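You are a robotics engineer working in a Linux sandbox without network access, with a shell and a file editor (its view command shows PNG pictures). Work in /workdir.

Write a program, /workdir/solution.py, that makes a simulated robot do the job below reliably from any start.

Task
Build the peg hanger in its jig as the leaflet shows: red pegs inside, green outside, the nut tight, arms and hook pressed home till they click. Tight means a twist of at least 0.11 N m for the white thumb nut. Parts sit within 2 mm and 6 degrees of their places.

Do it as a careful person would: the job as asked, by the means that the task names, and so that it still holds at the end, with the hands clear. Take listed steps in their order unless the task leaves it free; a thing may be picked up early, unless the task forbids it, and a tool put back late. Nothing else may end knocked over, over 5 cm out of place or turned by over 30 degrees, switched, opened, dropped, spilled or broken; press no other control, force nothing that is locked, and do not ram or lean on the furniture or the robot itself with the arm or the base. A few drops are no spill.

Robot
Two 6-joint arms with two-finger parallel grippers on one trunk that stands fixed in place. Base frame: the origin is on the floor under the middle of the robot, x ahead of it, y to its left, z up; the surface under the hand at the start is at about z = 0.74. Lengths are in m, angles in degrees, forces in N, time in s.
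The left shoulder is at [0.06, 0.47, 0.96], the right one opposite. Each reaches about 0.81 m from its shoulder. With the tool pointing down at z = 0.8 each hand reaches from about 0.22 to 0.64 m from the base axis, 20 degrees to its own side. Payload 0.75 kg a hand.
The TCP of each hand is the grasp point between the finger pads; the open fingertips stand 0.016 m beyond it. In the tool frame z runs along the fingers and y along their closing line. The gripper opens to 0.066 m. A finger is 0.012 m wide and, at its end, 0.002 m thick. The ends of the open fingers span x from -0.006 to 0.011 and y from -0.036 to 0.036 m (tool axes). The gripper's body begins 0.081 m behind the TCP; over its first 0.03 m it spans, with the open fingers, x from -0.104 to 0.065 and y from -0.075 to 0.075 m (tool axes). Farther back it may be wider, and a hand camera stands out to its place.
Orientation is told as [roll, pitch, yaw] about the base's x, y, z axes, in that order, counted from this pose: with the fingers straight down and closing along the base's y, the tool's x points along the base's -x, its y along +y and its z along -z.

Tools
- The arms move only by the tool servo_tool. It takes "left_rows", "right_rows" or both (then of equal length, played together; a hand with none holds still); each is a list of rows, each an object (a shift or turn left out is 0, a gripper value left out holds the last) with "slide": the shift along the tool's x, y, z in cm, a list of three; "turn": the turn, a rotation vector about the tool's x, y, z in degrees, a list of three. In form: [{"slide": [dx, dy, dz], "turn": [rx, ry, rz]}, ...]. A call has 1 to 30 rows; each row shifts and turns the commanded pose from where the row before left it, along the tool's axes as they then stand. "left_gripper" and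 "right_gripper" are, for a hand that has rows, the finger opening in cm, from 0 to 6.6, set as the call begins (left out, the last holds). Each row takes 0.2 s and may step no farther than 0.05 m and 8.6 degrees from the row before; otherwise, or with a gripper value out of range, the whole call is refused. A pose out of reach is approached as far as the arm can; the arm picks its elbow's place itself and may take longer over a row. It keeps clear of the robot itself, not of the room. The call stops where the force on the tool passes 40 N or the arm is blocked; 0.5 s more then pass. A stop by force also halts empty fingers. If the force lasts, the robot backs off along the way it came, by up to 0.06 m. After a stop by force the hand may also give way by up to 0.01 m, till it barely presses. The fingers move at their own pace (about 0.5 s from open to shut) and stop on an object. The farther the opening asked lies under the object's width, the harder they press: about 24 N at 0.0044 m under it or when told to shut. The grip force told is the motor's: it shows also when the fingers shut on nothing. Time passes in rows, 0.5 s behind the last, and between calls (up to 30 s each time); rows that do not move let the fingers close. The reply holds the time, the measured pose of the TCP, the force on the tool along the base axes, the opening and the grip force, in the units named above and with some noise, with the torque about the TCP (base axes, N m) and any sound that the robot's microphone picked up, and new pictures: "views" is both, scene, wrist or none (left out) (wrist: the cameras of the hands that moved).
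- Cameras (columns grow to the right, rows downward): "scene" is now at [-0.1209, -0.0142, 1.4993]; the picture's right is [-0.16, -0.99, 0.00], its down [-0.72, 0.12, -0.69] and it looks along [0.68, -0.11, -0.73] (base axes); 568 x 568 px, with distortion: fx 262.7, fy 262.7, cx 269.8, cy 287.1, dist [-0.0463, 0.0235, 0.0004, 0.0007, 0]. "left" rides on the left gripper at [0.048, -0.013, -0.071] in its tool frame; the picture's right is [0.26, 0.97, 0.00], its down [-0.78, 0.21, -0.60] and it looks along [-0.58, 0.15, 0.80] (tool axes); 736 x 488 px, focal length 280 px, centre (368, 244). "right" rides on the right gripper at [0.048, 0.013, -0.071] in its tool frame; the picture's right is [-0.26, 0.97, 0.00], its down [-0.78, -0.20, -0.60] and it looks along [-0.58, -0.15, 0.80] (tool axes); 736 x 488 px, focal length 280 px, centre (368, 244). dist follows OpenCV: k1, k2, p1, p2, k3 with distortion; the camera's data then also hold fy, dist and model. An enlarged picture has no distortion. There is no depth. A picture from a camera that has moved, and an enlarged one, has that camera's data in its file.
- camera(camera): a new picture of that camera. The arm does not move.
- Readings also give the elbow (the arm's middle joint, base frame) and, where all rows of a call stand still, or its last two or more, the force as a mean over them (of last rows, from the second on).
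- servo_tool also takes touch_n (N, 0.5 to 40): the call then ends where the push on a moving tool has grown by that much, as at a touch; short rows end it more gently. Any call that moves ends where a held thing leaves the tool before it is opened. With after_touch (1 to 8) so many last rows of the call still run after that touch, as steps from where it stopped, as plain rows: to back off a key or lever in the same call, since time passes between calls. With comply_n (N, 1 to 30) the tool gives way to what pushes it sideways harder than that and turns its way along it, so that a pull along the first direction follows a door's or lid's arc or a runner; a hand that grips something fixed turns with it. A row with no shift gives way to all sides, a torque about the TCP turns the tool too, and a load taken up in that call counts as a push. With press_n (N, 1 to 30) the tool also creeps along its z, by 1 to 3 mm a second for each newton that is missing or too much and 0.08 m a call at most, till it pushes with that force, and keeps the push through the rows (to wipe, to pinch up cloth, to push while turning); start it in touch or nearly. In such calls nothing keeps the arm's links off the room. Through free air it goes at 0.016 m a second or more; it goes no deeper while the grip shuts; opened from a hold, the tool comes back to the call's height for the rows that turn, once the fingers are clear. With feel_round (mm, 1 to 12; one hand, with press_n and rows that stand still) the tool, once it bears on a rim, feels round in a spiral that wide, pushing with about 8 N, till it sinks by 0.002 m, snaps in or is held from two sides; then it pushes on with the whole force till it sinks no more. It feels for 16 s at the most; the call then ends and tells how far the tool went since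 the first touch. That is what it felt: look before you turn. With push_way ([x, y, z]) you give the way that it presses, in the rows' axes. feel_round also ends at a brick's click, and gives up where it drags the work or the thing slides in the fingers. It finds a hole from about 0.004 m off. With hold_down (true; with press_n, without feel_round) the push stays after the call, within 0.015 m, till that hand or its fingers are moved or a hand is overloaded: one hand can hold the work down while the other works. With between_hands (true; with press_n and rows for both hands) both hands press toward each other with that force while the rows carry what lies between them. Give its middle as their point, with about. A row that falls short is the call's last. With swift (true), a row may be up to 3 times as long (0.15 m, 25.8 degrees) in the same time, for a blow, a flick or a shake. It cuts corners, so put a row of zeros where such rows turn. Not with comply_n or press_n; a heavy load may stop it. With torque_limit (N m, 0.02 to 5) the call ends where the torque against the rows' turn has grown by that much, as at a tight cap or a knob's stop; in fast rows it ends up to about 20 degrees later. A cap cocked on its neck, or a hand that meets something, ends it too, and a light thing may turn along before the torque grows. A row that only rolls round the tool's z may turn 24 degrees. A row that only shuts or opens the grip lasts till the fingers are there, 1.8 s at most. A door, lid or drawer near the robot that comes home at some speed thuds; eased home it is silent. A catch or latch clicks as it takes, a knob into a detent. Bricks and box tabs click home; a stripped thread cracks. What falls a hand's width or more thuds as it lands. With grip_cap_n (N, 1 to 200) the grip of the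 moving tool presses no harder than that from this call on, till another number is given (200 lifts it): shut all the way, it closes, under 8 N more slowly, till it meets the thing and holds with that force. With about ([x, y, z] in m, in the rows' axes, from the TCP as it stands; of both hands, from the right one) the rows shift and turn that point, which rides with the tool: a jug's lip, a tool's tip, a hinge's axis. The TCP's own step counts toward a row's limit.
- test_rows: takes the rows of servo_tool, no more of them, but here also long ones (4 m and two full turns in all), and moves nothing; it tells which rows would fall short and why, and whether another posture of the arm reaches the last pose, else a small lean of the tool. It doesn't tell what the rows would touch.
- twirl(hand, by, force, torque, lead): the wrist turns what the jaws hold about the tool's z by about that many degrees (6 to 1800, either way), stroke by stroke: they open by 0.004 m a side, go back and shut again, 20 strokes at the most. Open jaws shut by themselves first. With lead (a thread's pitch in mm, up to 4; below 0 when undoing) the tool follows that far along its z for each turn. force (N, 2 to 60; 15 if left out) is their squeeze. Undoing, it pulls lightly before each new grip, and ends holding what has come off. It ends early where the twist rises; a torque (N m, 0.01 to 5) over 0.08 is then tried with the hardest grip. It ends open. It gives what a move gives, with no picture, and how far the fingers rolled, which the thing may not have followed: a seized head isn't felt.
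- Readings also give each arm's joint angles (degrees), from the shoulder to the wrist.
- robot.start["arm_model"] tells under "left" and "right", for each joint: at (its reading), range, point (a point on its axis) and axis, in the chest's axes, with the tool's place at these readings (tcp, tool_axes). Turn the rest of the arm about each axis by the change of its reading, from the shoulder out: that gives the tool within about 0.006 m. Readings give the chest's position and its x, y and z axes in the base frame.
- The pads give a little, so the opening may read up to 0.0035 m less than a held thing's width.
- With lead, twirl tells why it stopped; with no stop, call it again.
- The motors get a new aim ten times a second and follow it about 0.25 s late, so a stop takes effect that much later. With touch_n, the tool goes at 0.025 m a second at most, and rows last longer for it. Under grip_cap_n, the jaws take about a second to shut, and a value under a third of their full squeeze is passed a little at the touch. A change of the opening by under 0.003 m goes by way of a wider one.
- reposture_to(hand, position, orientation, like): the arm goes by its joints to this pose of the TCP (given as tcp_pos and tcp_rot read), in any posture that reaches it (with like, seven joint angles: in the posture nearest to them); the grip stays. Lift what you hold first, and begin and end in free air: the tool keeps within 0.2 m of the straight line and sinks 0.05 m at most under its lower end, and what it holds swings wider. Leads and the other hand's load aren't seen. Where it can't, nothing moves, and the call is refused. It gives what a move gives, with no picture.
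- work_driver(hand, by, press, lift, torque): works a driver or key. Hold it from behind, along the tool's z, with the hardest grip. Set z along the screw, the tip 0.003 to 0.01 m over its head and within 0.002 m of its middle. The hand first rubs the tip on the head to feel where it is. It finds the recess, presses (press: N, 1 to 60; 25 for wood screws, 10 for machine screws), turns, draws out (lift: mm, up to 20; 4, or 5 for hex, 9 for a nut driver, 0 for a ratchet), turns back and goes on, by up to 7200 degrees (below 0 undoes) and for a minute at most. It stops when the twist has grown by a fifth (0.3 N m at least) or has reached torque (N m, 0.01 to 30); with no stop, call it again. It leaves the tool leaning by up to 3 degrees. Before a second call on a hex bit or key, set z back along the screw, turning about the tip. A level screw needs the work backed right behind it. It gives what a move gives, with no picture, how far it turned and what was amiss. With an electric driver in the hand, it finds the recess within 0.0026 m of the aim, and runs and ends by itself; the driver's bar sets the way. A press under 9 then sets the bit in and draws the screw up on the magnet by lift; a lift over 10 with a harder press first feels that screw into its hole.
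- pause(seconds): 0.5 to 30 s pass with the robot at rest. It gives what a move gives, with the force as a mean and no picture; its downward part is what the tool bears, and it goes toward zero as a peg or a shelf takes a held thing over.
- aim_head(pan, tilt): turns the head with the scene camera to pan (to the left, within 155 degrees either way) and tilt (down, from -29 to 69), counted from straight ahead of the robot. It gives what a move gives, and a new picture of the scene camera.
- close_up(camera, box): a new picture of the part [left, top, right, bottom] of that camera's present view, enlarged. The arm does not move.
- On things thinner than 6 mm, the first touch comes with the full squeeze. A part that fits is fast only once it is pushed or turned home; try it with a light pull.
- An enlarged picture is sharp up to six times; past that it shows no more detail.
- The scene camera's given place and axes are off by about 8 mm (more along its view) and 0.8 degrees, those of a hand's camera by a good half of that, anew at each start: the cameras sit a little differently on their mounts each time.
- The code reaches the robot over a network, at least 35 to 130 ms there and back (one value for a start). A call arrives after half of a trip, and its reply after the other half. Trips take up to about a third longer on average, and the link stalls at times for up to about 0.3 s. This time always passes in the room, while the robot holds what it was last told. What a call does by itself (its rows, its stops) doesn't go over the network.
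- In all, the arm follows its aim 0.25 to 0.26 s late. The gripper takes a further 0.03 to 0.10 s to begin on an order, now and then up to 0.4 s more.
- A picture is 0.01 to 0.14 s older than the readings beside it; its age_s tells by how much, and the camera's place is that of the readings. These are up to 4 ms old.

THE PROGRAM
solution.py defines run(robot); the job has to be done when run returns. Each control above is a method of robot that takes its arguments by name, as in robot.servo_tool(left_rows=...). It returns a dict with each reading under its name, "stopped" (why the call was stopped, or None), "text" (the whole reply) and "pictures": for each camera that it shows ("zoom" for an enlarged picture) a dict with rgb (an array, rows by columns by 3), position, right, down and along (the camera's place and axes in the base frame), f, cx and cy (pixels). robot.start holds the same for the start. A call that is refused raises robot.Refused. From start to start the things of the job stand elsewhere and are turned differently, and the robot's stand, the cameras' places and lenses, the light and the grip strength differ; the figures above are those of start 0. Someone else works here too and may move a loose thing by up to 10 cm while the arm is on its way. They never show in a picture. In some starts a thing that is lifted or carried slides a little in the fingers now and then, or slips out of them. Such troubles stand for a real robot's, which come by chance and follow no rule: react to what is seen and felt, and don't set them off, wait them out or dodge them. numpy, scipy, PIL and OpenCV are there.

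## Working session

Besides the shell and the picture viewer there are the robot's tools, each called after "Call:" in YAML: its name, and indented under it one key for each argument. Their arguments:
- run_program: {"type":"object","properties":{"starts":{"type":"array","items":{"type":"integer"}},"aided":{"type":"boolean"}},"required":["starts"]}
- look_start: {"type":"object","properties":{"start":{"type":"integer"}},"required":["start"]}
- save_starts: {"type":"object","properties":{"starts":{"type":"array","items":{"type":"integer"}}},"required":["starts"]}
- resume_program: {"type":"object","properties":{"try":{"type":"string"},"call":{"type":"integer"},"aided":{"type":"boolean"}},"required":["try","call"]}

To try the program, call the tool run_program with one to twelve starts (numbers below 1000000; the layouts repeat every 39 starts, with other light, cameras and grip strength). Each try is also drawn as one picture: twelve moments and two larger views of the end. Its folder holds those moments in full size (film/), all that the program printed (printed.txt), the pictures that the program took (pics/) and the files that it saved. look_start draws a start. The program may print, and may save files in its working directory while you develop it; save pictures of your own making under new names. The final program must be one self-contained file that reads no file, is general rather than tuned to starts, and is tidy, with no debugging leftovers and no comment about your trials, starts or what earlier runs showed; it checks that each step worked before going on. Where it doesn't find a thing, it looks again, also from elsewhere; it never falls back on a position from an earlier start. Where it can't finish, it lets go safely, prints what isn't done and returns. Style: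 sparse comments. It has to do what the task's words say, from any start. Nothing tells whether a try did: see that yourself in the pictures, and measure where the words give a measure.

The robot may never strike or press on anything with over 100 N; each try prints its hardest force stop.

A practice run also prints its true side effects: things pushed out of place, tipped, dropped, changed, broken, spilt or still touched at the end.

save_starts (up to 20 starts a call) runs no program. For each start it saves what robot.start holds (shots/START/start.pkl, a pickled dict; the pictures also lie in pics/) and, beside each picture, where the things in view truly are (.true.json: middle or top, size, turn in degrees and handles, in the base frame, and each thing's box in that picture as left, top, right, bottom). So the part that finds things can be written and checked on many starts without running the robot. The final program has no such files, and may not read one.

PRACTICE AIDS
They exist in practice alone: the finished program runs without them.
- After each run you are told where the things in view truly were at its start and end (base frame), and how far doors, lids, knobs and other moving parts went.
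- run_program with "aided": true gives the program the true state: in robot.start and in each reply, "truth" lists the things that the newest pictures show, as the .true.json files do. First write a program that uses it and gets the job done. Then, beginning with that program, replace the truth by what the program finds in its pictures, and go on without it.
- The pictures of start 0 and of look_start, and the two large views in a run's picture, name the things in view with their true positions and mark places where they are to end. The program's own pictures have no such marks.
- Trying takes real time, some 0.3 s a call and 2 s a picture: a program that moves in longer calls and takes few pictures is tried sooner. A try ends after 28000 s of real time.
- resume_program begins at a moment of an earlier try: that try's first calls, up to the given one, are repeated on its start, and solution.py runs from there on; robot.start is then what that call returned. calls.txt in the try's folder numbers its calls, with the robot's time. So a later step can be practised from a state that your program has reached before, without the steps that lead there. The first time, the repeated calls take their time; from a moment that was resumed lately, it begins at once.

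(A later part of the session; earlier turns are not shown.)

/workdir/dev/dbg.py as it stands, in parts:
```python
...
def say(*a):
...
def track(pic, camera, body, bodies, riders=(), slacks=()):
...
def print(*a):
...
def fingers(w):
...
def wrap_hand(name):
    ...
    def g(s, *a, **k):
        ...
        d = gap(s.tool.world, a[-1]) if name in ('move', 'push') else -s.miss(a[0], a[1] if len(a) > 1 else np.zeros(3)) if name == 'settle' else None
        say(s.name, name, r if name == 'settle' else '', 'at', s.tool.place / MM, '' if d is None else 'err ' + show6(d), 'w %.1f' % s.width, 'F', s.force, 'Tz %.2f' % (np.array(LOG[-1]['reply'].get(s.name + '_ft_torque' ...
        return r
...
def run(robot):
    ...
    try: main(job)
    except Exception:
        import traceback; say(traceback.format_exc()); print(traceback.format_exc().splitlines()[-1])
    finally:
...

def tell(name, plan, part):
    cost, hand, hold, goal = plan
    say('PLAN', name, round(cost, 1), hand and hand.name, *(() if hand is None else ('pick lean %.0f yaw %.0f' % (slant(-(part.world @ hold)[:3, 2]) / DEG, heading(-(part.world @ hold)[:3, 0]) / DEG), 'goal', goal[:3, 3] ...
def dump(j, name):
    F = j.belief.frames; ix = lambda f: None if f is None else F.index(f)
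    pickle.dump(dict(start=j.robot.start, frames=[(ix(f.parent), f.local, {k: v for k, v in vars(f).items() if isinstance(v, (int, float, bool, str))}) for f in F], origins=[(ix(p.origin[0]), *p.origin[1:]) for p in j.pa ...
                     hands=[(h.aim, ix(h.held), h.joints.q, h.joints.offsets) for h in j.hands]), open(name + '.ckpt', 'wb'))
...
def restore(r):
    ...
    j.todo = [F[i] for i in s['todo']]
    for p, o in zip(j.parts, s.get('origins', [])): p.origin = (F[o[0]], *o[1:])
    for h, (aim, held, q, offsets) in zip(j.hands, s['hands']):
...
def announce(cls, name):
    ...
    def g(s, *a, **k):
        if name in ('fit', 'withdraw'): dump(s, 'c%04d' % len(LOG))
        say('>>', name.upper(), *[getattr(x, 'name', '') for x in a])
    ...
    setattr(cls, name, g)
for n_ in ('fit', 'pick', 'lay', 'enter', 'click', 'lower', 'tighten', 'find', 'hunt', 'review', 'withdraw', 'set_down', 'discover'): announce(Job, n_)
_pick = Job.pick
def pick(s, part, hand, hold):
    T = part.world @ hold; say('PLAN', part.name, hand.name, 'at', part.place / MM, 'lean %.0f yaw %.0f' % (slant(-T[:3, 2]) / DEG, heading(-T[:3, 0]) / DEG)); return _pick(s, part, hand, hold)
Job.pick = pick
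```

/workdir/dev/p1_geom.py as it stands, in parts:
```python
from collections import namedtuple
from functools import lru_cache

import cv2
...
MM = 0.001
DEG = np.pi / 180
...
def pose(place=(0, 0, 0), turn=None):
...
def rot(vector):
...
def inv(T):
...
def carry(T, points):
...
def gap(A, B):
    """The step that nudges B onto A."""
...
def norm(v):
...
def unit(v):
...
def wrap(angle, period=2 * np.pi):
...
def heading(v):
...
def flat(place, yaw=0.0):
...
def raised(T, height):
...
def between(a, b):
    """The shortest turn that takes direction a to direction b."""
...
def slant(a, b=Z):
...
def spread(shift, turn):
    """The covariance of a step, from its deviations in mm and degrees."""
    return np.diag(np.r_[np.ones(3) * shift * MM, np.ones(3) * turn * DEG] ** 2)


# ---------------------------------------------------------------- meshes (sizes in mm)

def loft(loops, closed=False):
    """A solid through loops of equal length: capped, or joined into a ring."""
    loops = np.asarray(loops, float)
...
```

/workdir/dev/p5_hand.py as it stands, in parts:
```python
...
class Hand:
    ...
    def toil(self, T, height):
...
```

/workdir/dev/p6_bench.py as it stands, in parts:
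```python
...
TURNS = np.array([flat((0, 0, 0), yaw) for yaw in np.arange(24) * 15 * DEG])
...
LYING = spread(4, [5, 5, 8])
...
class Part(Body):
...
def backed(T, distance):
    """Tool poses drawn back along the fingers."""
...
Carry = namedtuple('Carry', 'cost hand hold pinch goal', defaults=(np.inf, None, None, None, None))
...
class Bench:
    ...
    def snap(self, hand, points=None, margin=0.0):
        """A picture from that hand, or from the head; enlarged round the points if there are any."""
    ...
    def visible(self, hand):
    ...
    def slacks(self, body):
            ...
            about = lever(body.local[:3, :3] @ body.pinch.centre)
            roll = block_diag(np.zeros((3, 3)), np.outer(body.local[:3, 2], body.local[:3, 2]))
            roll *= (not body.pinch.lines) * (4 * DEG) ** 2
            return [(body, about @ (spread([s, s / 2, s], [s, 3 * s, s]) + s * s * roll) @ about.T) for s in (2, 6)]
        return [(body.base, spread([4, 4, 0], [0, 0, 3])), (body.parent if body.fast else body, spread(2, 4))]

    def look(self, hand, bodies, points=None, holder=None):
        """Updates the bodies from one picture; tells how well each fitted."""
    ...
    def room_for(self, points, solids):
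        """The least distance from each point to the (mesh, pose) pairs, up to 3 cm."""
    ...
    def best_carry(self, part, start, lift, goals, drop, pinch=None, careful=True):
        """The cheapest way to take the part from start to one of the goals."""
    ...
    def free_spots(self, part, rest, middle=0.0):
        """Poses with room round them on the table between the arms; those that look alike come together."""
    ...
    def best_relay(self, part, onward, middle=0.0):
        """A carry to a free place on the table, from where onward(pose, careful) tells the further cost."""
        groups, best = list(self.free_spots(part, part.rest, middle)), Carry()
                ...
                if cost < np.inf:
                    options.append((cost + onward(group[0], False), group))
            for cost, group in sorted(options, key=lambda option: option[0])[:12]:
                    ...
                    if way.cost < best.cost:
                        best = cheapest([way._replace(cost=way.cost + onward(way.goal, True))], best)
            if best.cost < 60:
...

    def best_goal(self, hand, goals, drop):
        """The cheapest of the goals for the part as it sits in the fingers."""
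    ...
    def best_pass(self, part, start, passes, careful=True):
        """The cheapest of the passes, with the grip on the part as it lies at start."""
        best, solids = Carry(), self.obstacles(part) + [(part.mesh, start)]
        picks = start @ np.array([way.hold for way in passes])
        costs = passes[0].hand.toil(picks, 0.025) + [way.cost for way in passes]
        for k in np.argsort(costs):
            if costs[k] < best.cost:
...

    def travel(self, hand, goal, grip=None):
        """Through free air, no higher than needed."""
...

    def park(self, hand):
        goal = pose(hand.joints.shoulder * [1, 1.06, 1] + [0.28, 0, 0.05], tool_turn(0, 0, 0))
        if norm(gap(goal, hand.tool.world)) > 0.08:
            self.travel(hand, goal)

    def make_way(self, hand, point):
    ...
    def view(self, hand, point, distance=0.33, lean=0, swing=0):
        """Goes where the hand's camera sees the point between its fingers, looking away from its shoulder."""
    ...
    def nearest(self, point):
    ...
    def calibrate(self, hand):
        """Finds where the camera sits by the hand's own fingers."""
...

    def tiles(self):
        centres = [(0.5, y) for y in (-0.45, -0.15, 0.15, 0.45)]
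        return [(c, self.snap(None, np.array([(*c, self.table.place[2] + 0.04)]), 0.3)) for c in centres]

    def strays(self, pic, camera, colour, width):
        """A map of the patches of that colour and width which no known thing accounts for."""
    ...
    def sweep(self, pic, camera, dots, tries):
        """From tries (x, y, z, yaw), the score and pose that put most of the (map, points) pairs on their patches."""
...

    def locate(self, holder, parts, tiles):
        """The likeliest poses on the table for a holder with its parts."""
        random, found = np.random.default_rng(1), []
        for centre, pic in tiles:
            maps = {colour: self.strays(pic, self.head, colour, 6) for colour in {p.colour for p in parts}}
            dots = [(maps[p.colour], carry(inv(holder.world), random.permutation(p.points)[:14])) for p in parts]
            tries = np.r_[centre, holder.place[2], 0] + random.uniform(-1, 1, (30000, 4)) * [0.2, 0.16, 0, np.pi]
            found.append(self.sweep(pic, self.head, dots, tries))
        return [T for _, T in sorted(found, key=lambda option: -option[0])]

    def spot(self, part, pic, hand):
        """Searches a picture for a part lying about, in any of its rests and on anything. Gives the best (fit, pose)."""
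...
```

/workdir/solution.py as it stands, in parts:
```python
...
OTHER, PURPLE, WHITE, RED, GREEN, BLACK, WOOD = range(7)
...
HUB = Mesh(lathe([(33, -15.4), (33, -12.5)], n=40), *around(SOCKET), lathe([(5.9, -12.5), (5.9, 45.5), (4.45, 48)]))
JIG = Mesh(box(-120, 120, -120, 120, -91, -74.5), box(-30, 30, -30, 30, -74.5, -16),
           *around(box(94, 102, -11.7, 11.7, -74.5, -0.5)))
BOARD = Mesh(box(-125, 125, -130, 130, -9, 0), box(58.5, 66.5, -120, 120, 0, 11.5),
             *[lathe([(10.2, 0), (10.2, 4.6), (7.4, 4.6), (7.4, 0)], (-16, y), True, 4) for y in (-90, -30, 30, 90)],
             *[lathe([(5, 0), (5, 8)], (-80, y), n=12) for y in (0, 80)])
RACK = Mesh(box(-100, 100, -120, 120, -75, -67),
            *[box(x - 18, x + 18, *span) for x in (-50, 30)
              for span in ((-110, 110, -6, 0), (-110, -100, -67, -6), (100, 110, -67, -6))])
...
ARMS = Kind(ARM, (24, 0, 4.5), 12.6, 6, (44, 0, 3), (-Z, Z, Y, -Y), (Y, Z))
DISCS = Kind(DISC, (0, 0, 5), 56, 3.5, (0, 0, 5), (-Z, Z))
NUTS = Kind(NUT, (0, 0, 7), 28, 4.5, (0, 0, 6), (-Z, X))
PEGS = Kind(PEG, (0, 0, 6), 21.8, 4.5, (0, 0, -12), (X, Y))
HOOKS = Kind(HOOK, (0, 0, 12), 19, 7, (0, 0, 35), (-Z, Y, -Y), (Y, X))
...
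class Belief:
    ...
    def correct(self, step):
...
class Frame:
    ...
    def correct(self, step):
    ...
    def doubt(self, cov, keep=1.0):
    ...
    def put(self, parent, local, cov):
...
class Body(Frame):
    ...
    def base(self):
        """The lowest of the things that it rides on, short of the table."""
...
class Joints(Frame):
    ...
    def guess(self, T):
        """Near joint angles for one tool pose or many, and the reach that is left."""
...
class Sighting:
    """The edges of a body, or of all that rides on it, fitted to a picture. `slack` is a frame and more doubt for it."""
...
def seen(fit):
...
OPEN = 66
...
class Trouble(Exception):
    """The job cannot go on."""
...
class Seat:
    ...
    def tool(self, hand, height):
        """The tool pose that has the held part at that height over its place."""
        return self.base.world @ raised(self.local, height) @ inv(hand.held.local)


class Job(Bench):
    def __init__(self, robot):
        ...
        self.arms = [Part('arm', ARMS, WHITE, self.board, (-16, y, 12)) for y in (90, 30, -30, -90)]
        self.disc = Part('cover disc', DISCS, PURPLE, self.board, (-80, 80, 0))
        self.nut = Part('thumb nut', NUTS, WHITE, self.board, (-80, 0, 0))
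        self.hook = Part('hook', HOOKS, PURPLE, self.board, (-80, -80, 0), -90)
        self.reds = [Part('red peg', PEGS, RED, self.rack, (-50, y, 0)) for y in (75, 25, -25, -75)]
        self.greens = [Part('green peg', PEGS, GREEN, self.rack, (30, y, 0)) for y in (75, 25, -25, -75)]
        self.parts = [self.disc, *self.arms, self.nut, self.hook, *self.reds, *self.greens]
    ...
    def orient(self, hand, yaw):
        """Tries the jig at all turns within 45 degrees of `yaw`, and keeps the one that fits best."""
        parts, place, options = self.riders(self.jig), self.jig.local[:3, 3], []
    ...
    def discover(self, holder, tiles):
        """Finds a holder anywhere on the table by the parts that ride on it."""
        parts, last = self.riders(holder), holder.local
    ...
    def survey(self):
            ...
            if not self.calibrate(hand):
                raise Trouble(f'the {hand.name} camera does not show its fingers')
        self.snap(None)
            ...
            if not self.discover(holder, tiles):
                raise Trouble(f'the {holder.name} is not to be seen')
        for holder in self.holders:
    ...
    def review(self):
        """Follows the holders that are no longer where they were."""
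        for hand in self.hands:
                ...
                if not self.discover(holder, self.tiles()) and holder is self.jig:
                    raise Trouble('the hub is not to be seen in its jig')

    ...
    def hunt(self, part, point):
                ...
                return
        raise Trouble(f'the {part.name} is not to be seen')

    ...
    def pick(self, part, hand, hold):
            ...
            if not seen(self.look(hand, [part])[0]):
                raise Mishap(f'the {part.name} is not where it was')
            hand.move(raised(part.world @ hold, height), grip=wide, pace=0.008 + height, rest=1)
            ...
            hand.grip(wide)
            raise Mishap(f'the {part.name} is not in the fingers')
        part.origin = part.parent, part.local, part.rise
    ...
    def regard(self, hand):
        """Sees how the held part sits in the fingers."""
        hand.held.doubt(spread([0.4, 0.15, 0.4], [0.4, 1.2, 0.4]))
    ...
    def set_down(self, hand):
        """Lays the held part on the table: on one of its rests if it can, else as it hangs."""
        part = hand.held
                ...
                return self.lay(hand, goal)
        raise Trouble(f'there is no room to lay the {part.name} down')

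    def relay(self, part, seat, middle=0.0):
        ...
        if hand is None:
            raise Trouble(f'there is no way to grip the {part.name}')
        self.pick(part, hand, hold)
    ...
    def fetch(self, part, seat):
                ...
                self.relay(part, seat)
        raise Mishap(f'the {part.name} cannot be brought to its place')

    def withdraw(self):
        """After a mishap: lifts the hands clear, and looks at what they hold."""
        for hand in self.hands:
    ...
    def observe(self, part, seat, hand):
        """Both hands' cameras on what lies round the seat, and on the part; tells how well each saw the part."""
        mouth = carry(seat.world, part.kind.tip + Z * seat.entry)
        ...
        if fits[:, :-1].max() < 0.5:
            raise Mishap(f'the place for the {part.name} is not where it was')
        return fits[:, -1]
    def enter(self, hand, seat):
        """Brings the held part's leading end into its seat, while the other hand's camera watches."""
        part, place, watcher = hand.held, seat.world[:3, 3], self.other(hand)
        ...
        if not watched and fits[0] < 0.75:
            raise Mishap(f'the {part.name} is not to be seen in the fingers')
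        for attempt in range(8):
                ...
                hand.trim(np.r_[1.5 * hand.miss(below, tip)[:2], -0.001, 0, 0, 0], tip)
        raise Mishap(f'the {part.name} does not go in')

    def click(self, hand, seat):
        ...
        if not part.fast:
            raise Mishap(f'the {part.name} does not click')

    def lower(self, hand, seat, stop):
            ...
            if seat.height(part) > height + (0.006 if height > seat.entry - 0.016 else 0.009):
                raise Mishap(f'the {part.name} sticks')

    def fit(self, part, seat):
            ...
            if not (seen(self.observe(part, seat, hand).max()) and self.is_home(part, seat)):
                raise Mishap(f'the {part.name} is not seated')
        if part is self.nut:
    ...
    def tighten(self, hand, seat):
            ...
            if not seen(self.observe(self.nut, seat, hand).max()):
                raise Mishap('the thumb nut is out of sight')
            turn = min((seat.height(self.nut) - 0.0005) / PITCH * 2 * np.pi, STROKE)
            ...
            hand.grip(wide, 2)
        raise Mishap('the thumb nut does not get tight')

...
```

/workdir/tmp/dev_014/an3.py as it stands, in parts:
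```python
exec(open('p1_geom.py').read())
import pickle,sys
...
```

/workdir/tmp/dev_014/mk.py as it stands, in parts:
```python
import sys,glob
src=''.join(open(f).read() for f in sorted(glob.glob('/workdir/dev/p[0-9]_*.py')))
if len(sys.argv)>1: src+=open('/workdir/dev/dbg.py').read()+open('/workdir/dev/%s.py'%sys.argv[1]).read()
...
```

```bash
cd /workdir/dev; cp p7_job.py /workdir/tmp/p7_old.py; cat > p7_job.py <<'EOF'


# ---------------------------------------------------------------- the job

SHOVE = spread([1.2, 1.2, 0], [0, 0, 0.4])
SLIDE = spread([0.4, 0.15, 0.4], [0.4, 1.2, 0.4])
ROUGH = spread([8, 8, 0.3], [0.05, 0.05, 5])
VIEWS = (30, 0, 0.7), (20, 25, 0.65), (20, -25, 0.6), (30, 0, 0.5)
ROUND = 1
PITCH = 2 * MM
THREAD = 11.5 * MM
STROKE = 280 * DEG
TWIST = 0.22


class Seat:
    """Where a part belongs on its base, how far above that it meets the rim, and after what turn it fits again."""

    def __init__(self, base, place, yaw, entry, period=360):
        self.base, self.local, self.entry = base, flat(np.array(place) * MM, yaw * DEG), entry * MM
        self.period, self.drop = period, self.entry + 0.015

    @property
    def world(self):
        return self.base.world @ self.local

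    @property
    def goals(self):
        return self.world @ TURNS[::max(self.period // 15, 1)]

    def height(self, part):
        return carry(inv(self.world) @ part.world, part.kind.tip)[2] - part.kind.tip[2]

    def offset(self, part):
        return norm(carry(inv(self.world) @ part.world, part.kind.tip)[:2])

    def has(self, part):
        T = inv(self.world) @ part.world
        return (norm(T[:2, 3]) < 0.003 and abs(T[2, 3]) < 0.002 + THREAD * (part.kind is NUTS)
                and max(slant(T[:3, 2]), abs(wrap(heading(T[:3, 0]), self.period * DEG))) < 6 * DEG)

    def tool(self, hand, height):
        """The tool pose that has the held part at that height over its place."""
        return self.base.world @ raised(self.local, height) @ inv(hand.held.local)


class Job(Bench):
    def __init__(self, robot):
        super().__init__(robot)
        self.board = Body('board', BOARD, WOOD, self.table, flat(Z * 0.009), spread(0, 0))
        self.rack = Body('rack', RACK, WOOD, self.table, flat(Z * 0.075), spread(0, 0))
        self.jig = Body('jig', JIG, WOOD, self.table, flat(Z * 0.091), spread(0, 0))
        self.holders = self.board, self.rack, self.jig
        self.hub = Body('hub', HUB, PURPLE, self.jig, np.eye(4), spread(0.1, 0.1))
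        self.arms = [Part('arm', ARMS, WHITE, self.board, (-16, y, 12)) for y in (90, 30, -30, -90)]
        self.disc = Part('cover disc', DISCS, PURPLE, self.board, (-80, 80, 0))
        self.nut = Part('thumb nut', NUTS, WHITE, self.board, (-80, 0, 0))
        self.hook = Part('hook', HOOKS, PURPLE, self.board, (-80, -80, 0), -90)
        self.reds = [Part('red peg', PEGS, RED, self.rack, (-50, y, 0)) for y in (75, 25, -25, -75)]
        self.greens = [Part('green peg', PEGS, GREEN, self.rack, (30, y, 0)) for y in (75, 25, -25, -75)]
        self.parts = [self.disc, *self.arms, self.nut, self.hook, *self.reds, *self.greens]
        self.todo = [*self.arms, self.disc, self.nut, *self.reds, *self.greens, self.hook]

    def seat_for(self, part, exact=True):
        yaws = (0, 90, -90, 180)
        if part.kind is ARMS:
            yaw = yaws[self.arms.index(part)]
            return Seat(self.hub, rot(Z * yaw * DEG) @ X * 20, yaw, 12)
        if part.kind is PEGS:
            k, x = (self.reds.index(part), 52) if part.colour == RED else (self.greens.index(part), 104)
            return Seat(self.arms[k], (x, 0, 9), -yaws[k], 58, 180 if exact else ROUND)
        return {DISCS: Seat(self.hub, (0, 0, 9), 0, 39, ROUND), NUTS: Seat(self.hub, (0, 0, 20), 0, 28, ROUND),
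                HOOKS: Seat(self.hub, (0, 0, 36), -90, 12)}[part.kind]

    # ------------------------------------------------------------ finding

    def forget(self, *bodies):
        self.things = [b for b in self.things if b not in bodies]

    def riders(self, holder):
        unseen = holder not in self.things
        return [b for b in (self.hub, *self.parts) if b.base is holder and (unseen or b in self.things)]

    def confirm(self, hand, holder):
        fits = [seen(fit) for fit in self.look(hand, self.riders(holder), holder=holder) if fit is not None]
        return bool(fits) and np.mean(fits) > 0.5

    def orient(self, hand, yaw):
        """Tries the jig at all turns within 45 degrees of `yaw`, and keeps the one that fits best."""
        parts, place, options = self.riders(self.jig), self.jig.local[:3, 3], []
        pic = self.snap(hand, np.vstack([b.points for b in parts]), 0.03)
        for turn in np.arange(-42, 43, 12) * DEG:
            self.jig.put(self.table, flat(place, yaw + turn), ROUGH)
            sighting = Sighting(pic, self.eye(hand), self.jig, self.visible(hand), parts)
            options.append((sighting.fit or 0, self.jig.local))
        self.jig.put(self.table, max(options, key=lambda option: option[0])[1], ROUGH)
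        track(pic, self.eye(hand), self.jig, self.visible(hand), parts)

    def discover(self, holder):
        """Finds a holder anywhere on the table by the parts that ride on it."""
        parts, last = self.riders(holder), holder.local
        for hand, tiles in self.outlooks():
            self.forget(holder, *parts)
            places = self.locate(holder, parts, hand, tiles)
            self.things += [holder, *parts]
            for place in places:
                holder.put(self.table, flat((*place[:2, 3], last[2, 3]), heading(place[:3, 0])), ROUGH)
                if holder is self.jig:
                    self.orient(hand, heading(last[:3, 0]))
                if self.confirm(hand, holder):
                    return True
            holder.put(self.table, last, SHOVE)
        return False

    def survey(self):
        for hand in self.hands:
            hand.move(raised(hand.tool.world, max(0, 1.03 - hand.tool.place[2])))
            self.park(hand)
            if not (self.calibrate(hand) or self.calibrate(hand)):
                raise Trouble(f'the {hand.name} camera does not show its fingers')
        self.snap(None)
        for holder in self.holders:
            if not self.discover(holder):
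                raise Trouble(f'the {holder.name} is not to be seen')
            self.park(*self.hands)
        for holder in self.holders:
            hand = self.nearest(holder.place)
            self.view(hand, holder.place, 0.27)
            if holder is self.jig:
                self.orient(hand, 0)
            self.confirm(hand, holder)
        self.park(*self.hands)

    def review(self):
        """Follows the holders that are no longer where they were."""
        for holder in self.holders:
            self.park(*self.hands)
            if (holder is self.jig or len(self.riders(holder)) > 1) and not self.confirm(None, holder):
                if not self.discover(holder) and holder is self.jig:
                    raise Trouble('the hub is not to be seen in its jig')

    def approach(self, point, lean=0):
        hand = self.nearest(point)
        self.make_way(hand, point)
        self.view(hand, point, 0.3, lean)
        return hand

    def vouch(self, part):
        """Whether both the head's and a hand's camera bear out where the part is thought to be."""
        first = self.look(None, [part])[0]
        if first is not None and first < 0.45:
            return False
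        hand = self.approach(part.middle, 20)
        second = self.look(hand, [part])[0] or 0
        self.park(hand)
        return second > 0.6 and second + (first or 0.6) > 1.3

    def find(self, part):
        for hand in self.hands:
            if norm((hand.tool.place - part.place)[:2]) < 0.3:
                self.park(hand)
        if part in self.things:
            part.origin = part.parent, part.local, part.rise
            if (self.look(None, [part])[0] or 0) > 0.6:
                return
        seat, last = self.seat_for(part), part.place
        self.forget(part)
        self.review()
        self.things.append(part)
        guesses = [(*part.origin, spread(1.5, 2))]
        for height, cov in ((THREAD * (part is self.nut), spread(1.5, [2, 2, 10])), (seat.entry - 0.003, spread(3, 10))):
            guesses.append((seat.base, raised(seat.local, height), seat.entry + 0.01, cov))
        for parent, local, part.rise, cov in guesses:
            part.put(parent, local, cov)
            if self.vouch(part):
                return
        self.hunt(part, last)

    def hunt(self, part, point):
        part.rise = 0.025
        self.forget(part)
        for eye, tiles in self.outlooks(point):
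            for _, pic in tiles:
                fit, T = self.spot(part, pic, eye)
                if fit < 0.6:
                    continue
                middle = carry(T, part.mesh.middle)
                hand = self.approach(middle)
                fit, T = self.spot(part, self.snap(hand, middle[None], part.mesh.radius + 0.04), hand)
                if fit > 0.7 or seen(fit) and norm(carry(T, part.mesh.middle) - middle) < 0.015:
                    part.put(self.table, inv(self.table.world) @ T, LYING)
                    self.things.append(part)
                    self.look(hand, [part])
                    self.park(*self.hands)
                    self.look(None, [part])
                    return
                self.park(hand)
        raise Trouble(f'the {part.name} is not to be seen')

    # ------------------------------------------------------------ carrying

    def seize(self, part, hand, hold, pinch, away):
        """Closes in on the part by sight, from the way that `away` leads, and grips it."""
        wide = min(pinch.width + 14, OPEN)
        for distance in (0.02, 0):
            if not seen(self.look(hand, [part])[0]):
                if self.other(hand).held is not part:
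                    self.forget(part)
                raise Mishap(f'the {part.name} is not where it was')
            hand.move(away(part.world @ hold, distance), grip=wide, pace=0.008 + distance, rest=1)
        hand.settle(part.world @ hold, Z * 0.012, across=1.5, up=1.2)
        hand.grip(0, 3, grip_cap_n=200)
        part.base.doubt(SHOVE)
        if abs(hand.width - pinch.width) > 4.5:
            hand.grip(wide)
            raise Mishap(f'the {part.name} is not in the fingers')
        T = inv(hand.tool.world) @ part.world
        axis = T[:3, 2]
        line = T[:3, :3] @ hold[:3, 1] if pinch.lines else unit(np.cross(axis, np.cross(Y, axis)))
        R = between(line, Y) @ T[:3, :3]
        part.put(hand.tool, pose(carry(T, pinch.centre) * [1, 0, 1] - R @ pinch.centre, R),
                 spread([1, 0.4, 1], [1.5, 3, 1.5]) + rolling(axis, 0 if pinch.lines else 3))
        part.pinch, hand.held = pinch, part

    def pick(self, part, way):
        hand = way.hand
        self.make_way(hand, part.place)
        self.travel(hand, raised(part.world @ way.hold, 0.05), OPEN)
        self.seize(part, hand, way.hold, way.pinch, raised)
        hand.move(raised(hand.tool.world, part.rise), pace=0.012, rest=1)
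        self.regard(hand)

    def regard(self, hand):
        """Sees how the held part sits in the fingers."""
        hand.held.doubt(SLIDE)
        return seen(self.look(hand, [hand.held])[0])

    def hand_over(self, part, way):
        giver, taker = way.hand, self.other(way.hand)
        self.park(giver)
        self.travel(taker, backed(way.goal @ way.take, 0.06), OPEN)
        self.travel(giver, backed(way.goal @ inv(part.local), 0.06))
        self.regard(giver)
        giver.move(way.goal @ inv(part.local), pace=0.015, rest=2)
        self.regard(giver)
        try:
            self.seize(part, taker, way.take, part.kind.pinch, backed)
            giver.held = None
            giver.grip(way.pinch.width + 14, 3)
        finally:
            for hand in sorted(self.hands, key=lambda hand: bool(hand.held)):
                hand.move(backed(hand.tool.world, 0.06), pace=0.012, free=False, rest=1)
        self.park(giver, taker)
        self.regard(taker)

    def lay(self, hand, goal):
        part = hand.held
        self.make_way(hand, goal[:3, 3])
        self.travel(hand, raised(goal, 0.025) @ inv(part.local))
        self.regard(hand)
        tool = goal @ inv(part.local)
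        lowest = carry(tool, gripper_points(round(hand.width))[0])[:, 2].min()
        tool = raised(tool, max(0, self.table.place[2] - lowest))
        hand.move(raised(tool, 0.005), pace=0.012, rest=1)
        hand.settle(raised(tool, 0.004), part.local[:3, 3], across=4, up=2)
        hand.move(raised(tool, -0.002), pace=0.004, free=False, rest=1)
        lying = pose(np.r_[part.place[:2], goal[2, 3]], goal[:3, :3])
        self.release(hand, self.table, inv(self.table.world) @ lying, spread([3, 3, 0.3], [0.4, 0.4, 4]), 0.025)
        self.park(hand)

    def release(self, hand, parent, local, cov, rise):
        part, hand.held = hand.held, None
        part.put(parent, local, cov)
        part.rise = rise
        hand.grip(part.pinch.width + 10, 3)
        hand.move(raised(hand.tool.world, 0.09 if part.kind is HOOKS else 0.05), pace=0.015)

    def set_down(self, hand):
        """Lays the held part on the table: on one of its rests if it can, else as it hangs."""
        part = hand.held
        hanging = pose(turn=tool_turn(0, 0, 0) @ part.local[:3, :3])
        hanging = raised(hanging, 0.004 - carry(hanging, part.mesh.points)[:, 2].min())
        for rest in (*part.kind.rests, hanging):
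            goals = [goal for group in self.free_spots(part, rest) for goal in group]
            goal = self.best_goal(hand, np.reshape(goals, (-1, 4, 4)), 0.025).goal
            if goal is not None:
                return self.lay(hand, goal)
        raise Trouble(f'there is no room to lay the {part.name} down')

    def onward(self, part, seat):
        """A function that gives the cheapest way to the seat from a place where the part might lie."""
        if part.upright:
            return lambda start, careful: self.best_carry(part, start, part.rise, seat.goals, seat.drop, None, careful)
        passes = self.passes(part, seat.goals, seat.drop)
        return lambda start, careful: self.best_pass(part, start, passes, careful)

    def suits(self, hand, seat, limit):
        """Whether the hand can fit the part as it sits in the fingers; turns the seat the way that it can."""
        way = self.best_goal(hand, seat.goals, seat.drop)
        if way.cost > limit or hand.held.pinch is not hand.held.kind.pinch:
            return False
        seat.local = inv(seat.base.world) @ way.goal
        return True

    def fetch(self, part, seat):
        """Gets the part into a hand that can fit it, by way of the table or the other hand if need be."""
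        for attempt in range(6):
            for hand in self.hands:
                if hand.held is part and self.suits(hand, seat, min(45 + 10 * attempt, 75)):
                    return hand
                if hand.held:
                    self.set_down(hand)
            for other in self.todo[1:]:
                if other.parent is self.table:
                    self.find(other)
            self.find(part)
            if part.kind not in (ARMS, HOOKS) and seat.has(part):
                return None
            onward = self.onward(part, seat)
            way = onward(part.world, True)
            relay = self.best_relay(part, onward) if way.cost > 25 else Carry()
            if relay.cost < way.cost:
                self.pick(part, relay)
                self.lay(relay.hand, relay.goal)
            elif way.hand:
                self.pick(part, way)
                if isinstance(way, Pass):
                    self.hand_over(part, way)
            else:
                raise Mishap(f'there is no way to grip the {part.name}')
        raise Mishap(f'the {part.name} cannot be brought to its place')

    def withdraw(self):
        """After a mishap: lifts the hands clear, and looks at what they hold."""
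        for hand in self.hands:
            part = hand.held
            if part and hand.emptied:
                hand.held = None
                part.put(self.table, inv(self.table.world) @ part.world, LYING)
                self.forget(part)
            if hand.tool.place[2] < self.table.place[2] + 0.21:
                hand.move(raised(hand.tool.world, 0.075), pace=0.012, free=False)
        self.review()
        for hand in self.hands:
            if hand.held and not self.regard(hand):
                self.set_down(hand)

    # ------------------------------------------------------------ fitting

    def observe(self, part, seat, hand):
        """Both hands' cameras on what lies round the seat, and on the part; tells how well each saw the part."""
        mouth = carry(seat.world, part.kind.tip + Z * seat.entry)
        near = [b for b in self.riders(self.jig)
                if b is not part and b.mesh.distance(carry(inv(b.world), [mouth])) < 0.03]
        points = np.vstack([part.points, mouth + 0.03 * np.vstack([np.eye(3), -np.eye(3)])])
        fits = np.array([[fit or 0 for fit in self.look(eye, [*near, part], points)]
                         for eye in (hand, self.other(hand))])
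        if not seen(fits[:, :-1].max(initial=0)):
            raise Mishap(f'the place for the {part.name} is not where it was')
        return fits[:, -1]

    def enter(self, hand, seat):
        """Brings the held part's leading end into its seat, while the other hand's camera watches."""
        part, place, self.sounds = hand.held, seat.world[:3, 3], ''
        self.make_way(hand, place)
        self.travel(hand, seat.tool(hand, seat.entry + 0.018))
        for lean, swing, enough in VIEWS:
            self.view(self.other(hand), place, 0.33, lean, swing)
            part.doubt(SLIDE)
            own, watched = self.observe(part, seat, hand)
            if watched >= enough:
                break
        if not seen(watched) and own < 0.75:
            raise Mishap(f'the {part.name} is not to be seen in the fingers')
        if not self.suits(hand, seat, 90):
            raise Mishap(f'the {part.name} has slid in the fingers')
        for attempt in range(8):
            hand.move(seat.tool(hand, seat.entry + 0.005), pace=0.005, free=not attempt, rest=1)
            part.doubt(spread(0.3, 0.8))
            if not seen(self.observe(part, seat, hand).max()):
                break
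            tip = carry(part.local, part.kind.tip)
            hand.settle(seat.tool(hand, seat.entry + 0.004), tip, across=1.4 if part.kind is PEGS else 1.0, up=1.8)
            if self.sink(hand, seat, tip):
                return
        raise Mishap(f'the {part.name} does not go in')

    def sink(self, hand, seat, tip):
        part, below = hand.held, seat.tool(hand, seat.entry - 0.005)
        hand.move(below, pace=0.002, free=False, rest=1)
        for _ in range(5):
            if 'snap' in self.sounds and part.kind in (ARMS, HOOKS):
                return True
            if seat.height(part) < seat.entry - 0.0025:
                part.doubt(spread(0.3, 0.8))
                return (seen(self.observe(part, seat, hand).max())
                        and seat.height(part) < seat.entry - 0.0015 and seat.offset(part) < 0.0035)
            hand.trim(np.r_[1.5 * hand.miss(below, tip)[:2], -0.001, 0, 0, 0], tip)
        return False

    def click(self, hand, seat):
        part = hand.held
        for force in (3, 8, 14, 20):
            hand.push(seat.tool(hand, 0), force=force)
            if 'snap' in self.sounds:
                part.fast = True
                break
        hand.push(seat.tool(hand, seat.height(part)), force=0)
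        if not part.fast:
            raise Mishap(f'the {part.name} does not click')

    def lower(self, hand, seat, stop):
        part = hand.held
        for height in np.linspace(seat.entry - 0.003, stop, int((seat.entry - stop) / 0.012) + 2)[1:]:
            hand.move(seat.tool(hand, height), pace=0.004, free=False, rest=1)
            if seat.height(part) > height + 0.009:
                raise Mishap(f'the {part.name} sticks')

    def fit(self, part, attempt):
        seat = self.seat_for(part, attempt < 4)
        hand = None if part.fast else self.fetch(part, seat)
        if hand:
            self.enter(hand, seat)
            if part.kind in (ARMS, HOOKS):
                self.click(hand, seat)
            else:
                self.lower(hand, seat, {DISCS: -0.001, NUTS: THREAD - 0.002, PEGS: 0.002}[part.kind])
            cov = spread([0.5, 0.5, 1], [1.5, 1.5, 3] if part.kind is PEGS else 0.6)
            self.release(hand, seat.base, raised(seat.local, THREAD * (part is self.nut)), cov, seat.entry + 0.01)
            self.jig.doubt(SHOVE)
            if not (seen(self.observe(part, seat, hand).max()) and seat.has(part)):
                raise Mishap(f'the {part.name} is not seated')
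            self.park(hand)

    # ------------------------------------------------------------ the nut

    def spindle(self, hand, roll):
        """The tool pose with the pads on the nut and the last joint at `roll`, leaning no more than reach demands."""
        pads = np.array([0.003, 0, 0.016])
        pads = inv(pose(pads, between(Z, pads - hand.joints.wrist)))
        place = carry(self.nut.world, Z * 0.004)
        out = unit((place - hand.joints.shoulder) * [1, 1, 0])
        for lean in np.arange(0, 12, 0.25) * DEG:
            axis = pose(place, between(-Z, out * np.tan(lean) - self.hub.world[:3, 2]) @ tool_turn(0, 0, 0))
            q, spare = hand.joints.guess(axis @ pads)
            if spare > 0.017:
                break
        return axis @ flat((0, 0, 0), roll - q[5] + hand.joints.offsets[5]) @ pads

    def tighten(self, nut, _):
        def twist(reply):
            return -np.array(reply[hand.name + '_ft_torque']) @ hand.tool.world[:3, 2]

        hand, seat = self.nearest(nut.place), self.seat_for(nut)
        start, wide, idle, near = -STROKE / 2, NUTS.pinch.width + 14, [], False
        self.make_way(hand, nut.place)
        self.travel(hand, raised(self.spindle(hand, start), 0.035), wide)
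        self.view(self.other(hand), nut.place, 0.33, 30)
        self.observe(nut, seat, hand)
        for _ in range(20):
            rolls = np.linspace(hand.joints.q[5], start, 5)[1:]
            hand.move(*[self.spindle(hand, roll) for roll in rolls], pace=0.01, rest=2)
            self.jig.doubt(SHOVE * 0.3)
            nut.doubt(spread([0.1, 0.1, 0.8], 0))
            if not seen(self.observe(nut, seat, hand).max()):
                raise Mishap('the thumb nut is out of sight')
            turn = min((seat.height(nut) - 0.0005) / PITCH * 2 * np.pi, STROKE)
            hand.settle(self.spindle(hand, start), Z * 0.014, across=1.5, up=1.5)
            if turn > 40 * DEG and not (near and seat.height(nut) < 0.003):
                hand.grip(0, 3, grip_cap_n=12)
                path = [raised(self.spindle(hand, start + t), -PITCH * t / (2 * np.pi)) for t in np.linspace(0, turn, 5)]
                reply = hand.push(*path, force=2, pace=0.01, rest=0, torque_limit=0.1)
                near = bool(reply['stopped'])
                idle += [] if near else [twist(reply)]
                nut.correct(np.r_[-Z * PITCH * (hand.joints.q[5] - start) / (2 * np.pi), 0, 0, 0])
            else:
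                hand.grip(0, 3, grip_cap_n=200)
                roll, last, near = start, 0, False
                while roll < STROKE / 2 and norm(hand.miss(self.spindle(hand, roll), Z * 0.014)[:2]) < 0.0045:
                    roll += (8 if last < 0.06 else 4) * DEG
                    now = twist(hand.push(self.spindle(hand, roll), force=1, rest=0)) - np.median(idle or 0.1)
                    if now > TWIST and last > 0.7 * TWIST:
                        nut.fast = True
                        hand.grip(wide, 2)
                        hand.move(raised(hand.tool.world, 0.05), pace=0.015)
                        return self.park(hand)
                    last = now
            hand.push(self.spindle(hand, hand.joints.q[5]), force=0, rest=0)
            hand.grip(wide, 2)
        raise Mishap('the thumb nut does not get tight')

    # ------------------------------------------------------------ the leaflet's steps

    def set_aside(self, part, _):
        """Takes a part off the board, where it stands in the gripper's way."""
        for hand in self.hands:
            if hand.held:
                self.set_down(hand)
        self.find(part)
        if self.room_for(part.points, [(BOARD, self.board.world)]).min() < 0.02:
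            way = self.best_relay(part, self.onward(part, self.seat_for(part)), -0.15)
            if way.hand:
                self.pick(part, way)
                self.lay(way.hand, way.goal)

    def persist(self, step, part):
        for attempt in range(10):
            try:
                if attempt:
                    self.withdraw()
                return step(part, attempt)
            except Mishap as mishap:
                print(f'Trying again: {mishap}.')
        raise Trouble(f'the {part.name} fails again and again')

    def inspect(self):
        """The parts which no camera shows in their places."""
        amiss = list(self.parts)
        for hand in (None, *self.hands):
            self.park(*self.hands)
            if hand and amiss:
                self.view(hand, self.hub.place, 0.38, 25)
            if amiss:
                self.confirm(hand, self.jig)
                amiss = [part for part, fit in zip(amiss, self.look(hand, amiss))
                         if not (seen(fit) and self.seat_for(part, False).has(part))]
        self.park(*self.hands)
        return amiss

    def build(self):
        if not self.things[1:]:
            self.survey()
            self.persist(self.set_aside, self.hook)
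        for _ in range(2):
            while self.todo:
                part = self.todo[0]
                self.persist(self.fit, part)
                if part is self.nut and not part.fast:
                    self.persist(self.tighten, part)
                self.todo.remove(part)
            self.todo = self.inspect()
            if not self.todo:
                return
        raise Trouble('not every part is to be seen in its place')

    def let_go(self):
        for hand in self.hands:
            with suppress(Trouble, Mishap):
                if hand.held and not hand.emptied:
                    hand.move(raised(hand.tool.world, 0.05), pace=0.012, free=False)
                    self.set_down(hand)
            with suppress(Mishap):
                hand.held = None
                hand.grip(hand.width + 12)
                self.park(hand)


def run(robot):
    job = Job(robot)
    try:
        job.build()
        print('The peg hanger is built.')
    except (Trouble, Mishap) as trouble:
        job.let_go()
        print(f'Stopped: {trouble}. Not done: {", ".join(part.name for part in job.todo)}.')
EOF
python3 - <<'EOF'
import sys; sys.path.insert(0,'/workdir/dev')
from ed import *
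sub('p1_geom.py','from collections import namedtuple\n','from collections import namedtuple\nfrom contextlib import suppress\n',
'''    return np.diag(np.r_[np.ones(3) * shift * MM, np.ones(3) * turn * DEG] ** 2)
''','''    return np.diag(np.r_[np.ones(3) * shift * MM, np.ones(3) * turn * DEG] ** 2)


def rolling(axis, turn):
    """The covariance of a turn about one axis."""
    return block_diag(np.zeros((3, 3)), np.outer(axis, axis) * (turn * DEG) ** 2)
''')
sub('p6_bench.py','''            roll = block_diag(np.zeros((3, 3)), np.outer(body.local[:3, 2], body.local[:3, 2]))
            roll *= (not body.pinch.lines) * (4 * DEG) ** 2
            return [(body, about @ (spread([s, s / 2, s], [s, 3 * s, s]) + s * s * roll) @ about.T) for s in (2, 6)]
''','''            slide = spread([1, 0.5, 1], [1, 3, 1]) + rolling(body.local[:3, 2], 4 * (body.kind in (PEGS, HOOKS)))
            return [(body, about @ slide @ about.T * scale ** 2) for scale in (2, 6)]
''',
'''        """A carry to a free place on the table, from where onward(pose, careful) tells the further cost."""''','''        """A carry to a free place on the table, from where onward(pose, careful) tells the further way."""''',
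'cost + onward(group[0], False), group','cost + onward(group[0], False).cost, group',
'way.cost + onward(way.goal, True))','way.cost + onward(way.goal, True).cost)',
'''        picks = start @ np.array([way.hold for way in passes])
        costs = passes[0].hand.toil(picks, 0.025) + [way.cost for way in passes]
''','''        picks = start @ np.reshape([way.hold for way in passes], (-1, 4, 4))
        costs = passes[0].hand.toil(picks, 0.025) + [way.cost for way in passes] if passes else []
''',
'''    def park(self, hand):
        goal = pose(hand.joints.shoulder * [1, 1.06, 1] + [0.28, 0, 0.05], tool_turn(0, 0, 0))
        if norm(gap(goal, hand.tool.world)) > 0.08:
            self.travel(hand, goal)
''','''    def park(self, *hands):
        for hand in hands:
            goal = pose(hand.joints.shoulder * [1, 1.06, 1] + [0.28, 0, 0.05], tool_turn(0, 0, 0))
            if norm(gap(goal, hand.tool.world)) > 0.08:
                self.travel(hand, goal)
''',
'''    def tiles(self):
        centres = [(0.5, y) for y in (-0.45, -0.15, 0.15, 0.45)]
        return [(c, self.snap(None, np.array([(*c, self.table.place[2] + 0.04)]), 0.3)) for c in centres]
''','''    def outlooks(self, *points):
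        """Yields a hand, or None for the head, with (centre, picture) pairs: near the points first, then all over."""
        top = self.table.place[2]
        near = [np.r_[point[:2], top] for point in points]
        row = [np.array([0.5, y, top + 0.04]) for y in (-0.45, -0.15, 0.15, 0.45)]
        for centres, margin in ((near, 0.16), (row, 0.3)):
            yield None, [(centre, self.snap(None, centre[None], margin)) for centre in centres]
        for centre in near + [np.array([x, y, top]) for x in (0.55, 0.35) for y in (-0.15, -0.45, 0.15)]:
            for hand in self.hands:
                if norm(hand.joints.shoulder - centre) < 0.85:
                    self.make_way(hand, centre)
                    self.view(hand, centre, 0.38, 10)
                    yield hand, [(centre, self.snap(hand, centre[None], 0.2))]
''',
'''    def locate(self, holder, parts, tiles):
        """The likeliest poses on the table for a holder with its parts."""
        random, found = np.random.default_rng(1), []
        for centre, pic in tiles:
            maps = {colour: self.strays(pic, self.head, colour, 6) for colour in {p.colour for p in parts}}
''','''    def locate(self, holder, parts, hand, tiles):
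        """The likeliest poses on the table for a holder with its parts."""
        camera, random, found = self.eye(hand), np.random.default_rng(1), []
        for centre, pic in tiles:
            maps = {colour: self.strays(pic, camera, colour, 6) for colour in {p.colour for p in parts}}
''',
'np.r_[centre, holder.place[2], 0]','np.r_[centre[:2], holder.place[2], 0]',
'found.append(self.sweep(pic, self.head, dots, tries))','found.append(self.sweep(pic, camera, dots, tries))')
sub('dbg.py','''        if name in ('fit', 'withdraw'): dump''','''        if name in ('fit', 'withdraw', 'tighten', 'inspect'): dump''',
"""'withdraw', 'set_down', 'discover'): announce""","""'withdraw', 'set_down', 'discover', 'hand_over', 'vouch', 'inspect', 'seize'): announce""",
'''def pick(s, part, hand, hold):
    T = part.world @ hold; say('PLAN', part.name, hand.name, 'at', part.place / MM, 'lean %.0f yaw %.0f' % (slant(-T[:3, 2]) / DEG, heading(-T[:3, 0]) / DEG)); return _pick(s, part, hand, hold)
''','''def pick(s, part, way):
    tell(part.name, way, part); return _pick(s, part, way)
''',
'''    cost, hand, hold, goal = plan
    say('PLAN', name, round(cost, 1), hand and hand.name, *(() if hand is None else (''','''    cost, hand, hold, pinch, goal = plan[:5]
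    say('PLAN', name, type(plan).__name__, round(cost, 1), hand and hand.name, *(() if hand is None else ('at', part.place / MM, 'w', pinch.width, ''',
'''origins=[''','''pinches=[(p.kind.pinch, *p.kind.spares).index(p.pinch) for p in j.parts], origins=[''',
'''    for p, o in zip(j.parts, s.get('origins', []))''','''    for p, k in zip(j.parts, s.get('pinches', [])): p.pinch = (p.kind.pinch, *p.kind.spares)[k]
    for p, o in zip(j.parts, s.get('origins', []))''',
'''    except Exception:
        import traceback''','''    except (Trouble, Mishap) as trouble:
        print('Stopped', trouble); job.let_go()
    except Exception:
        import traceback''')
EOF
python3 mk.py e0; python3 -m pyflakes /workdir/solution.py 2>&1 | head
```

```text
1966 lines
python3.13: No module named pyflakes
```

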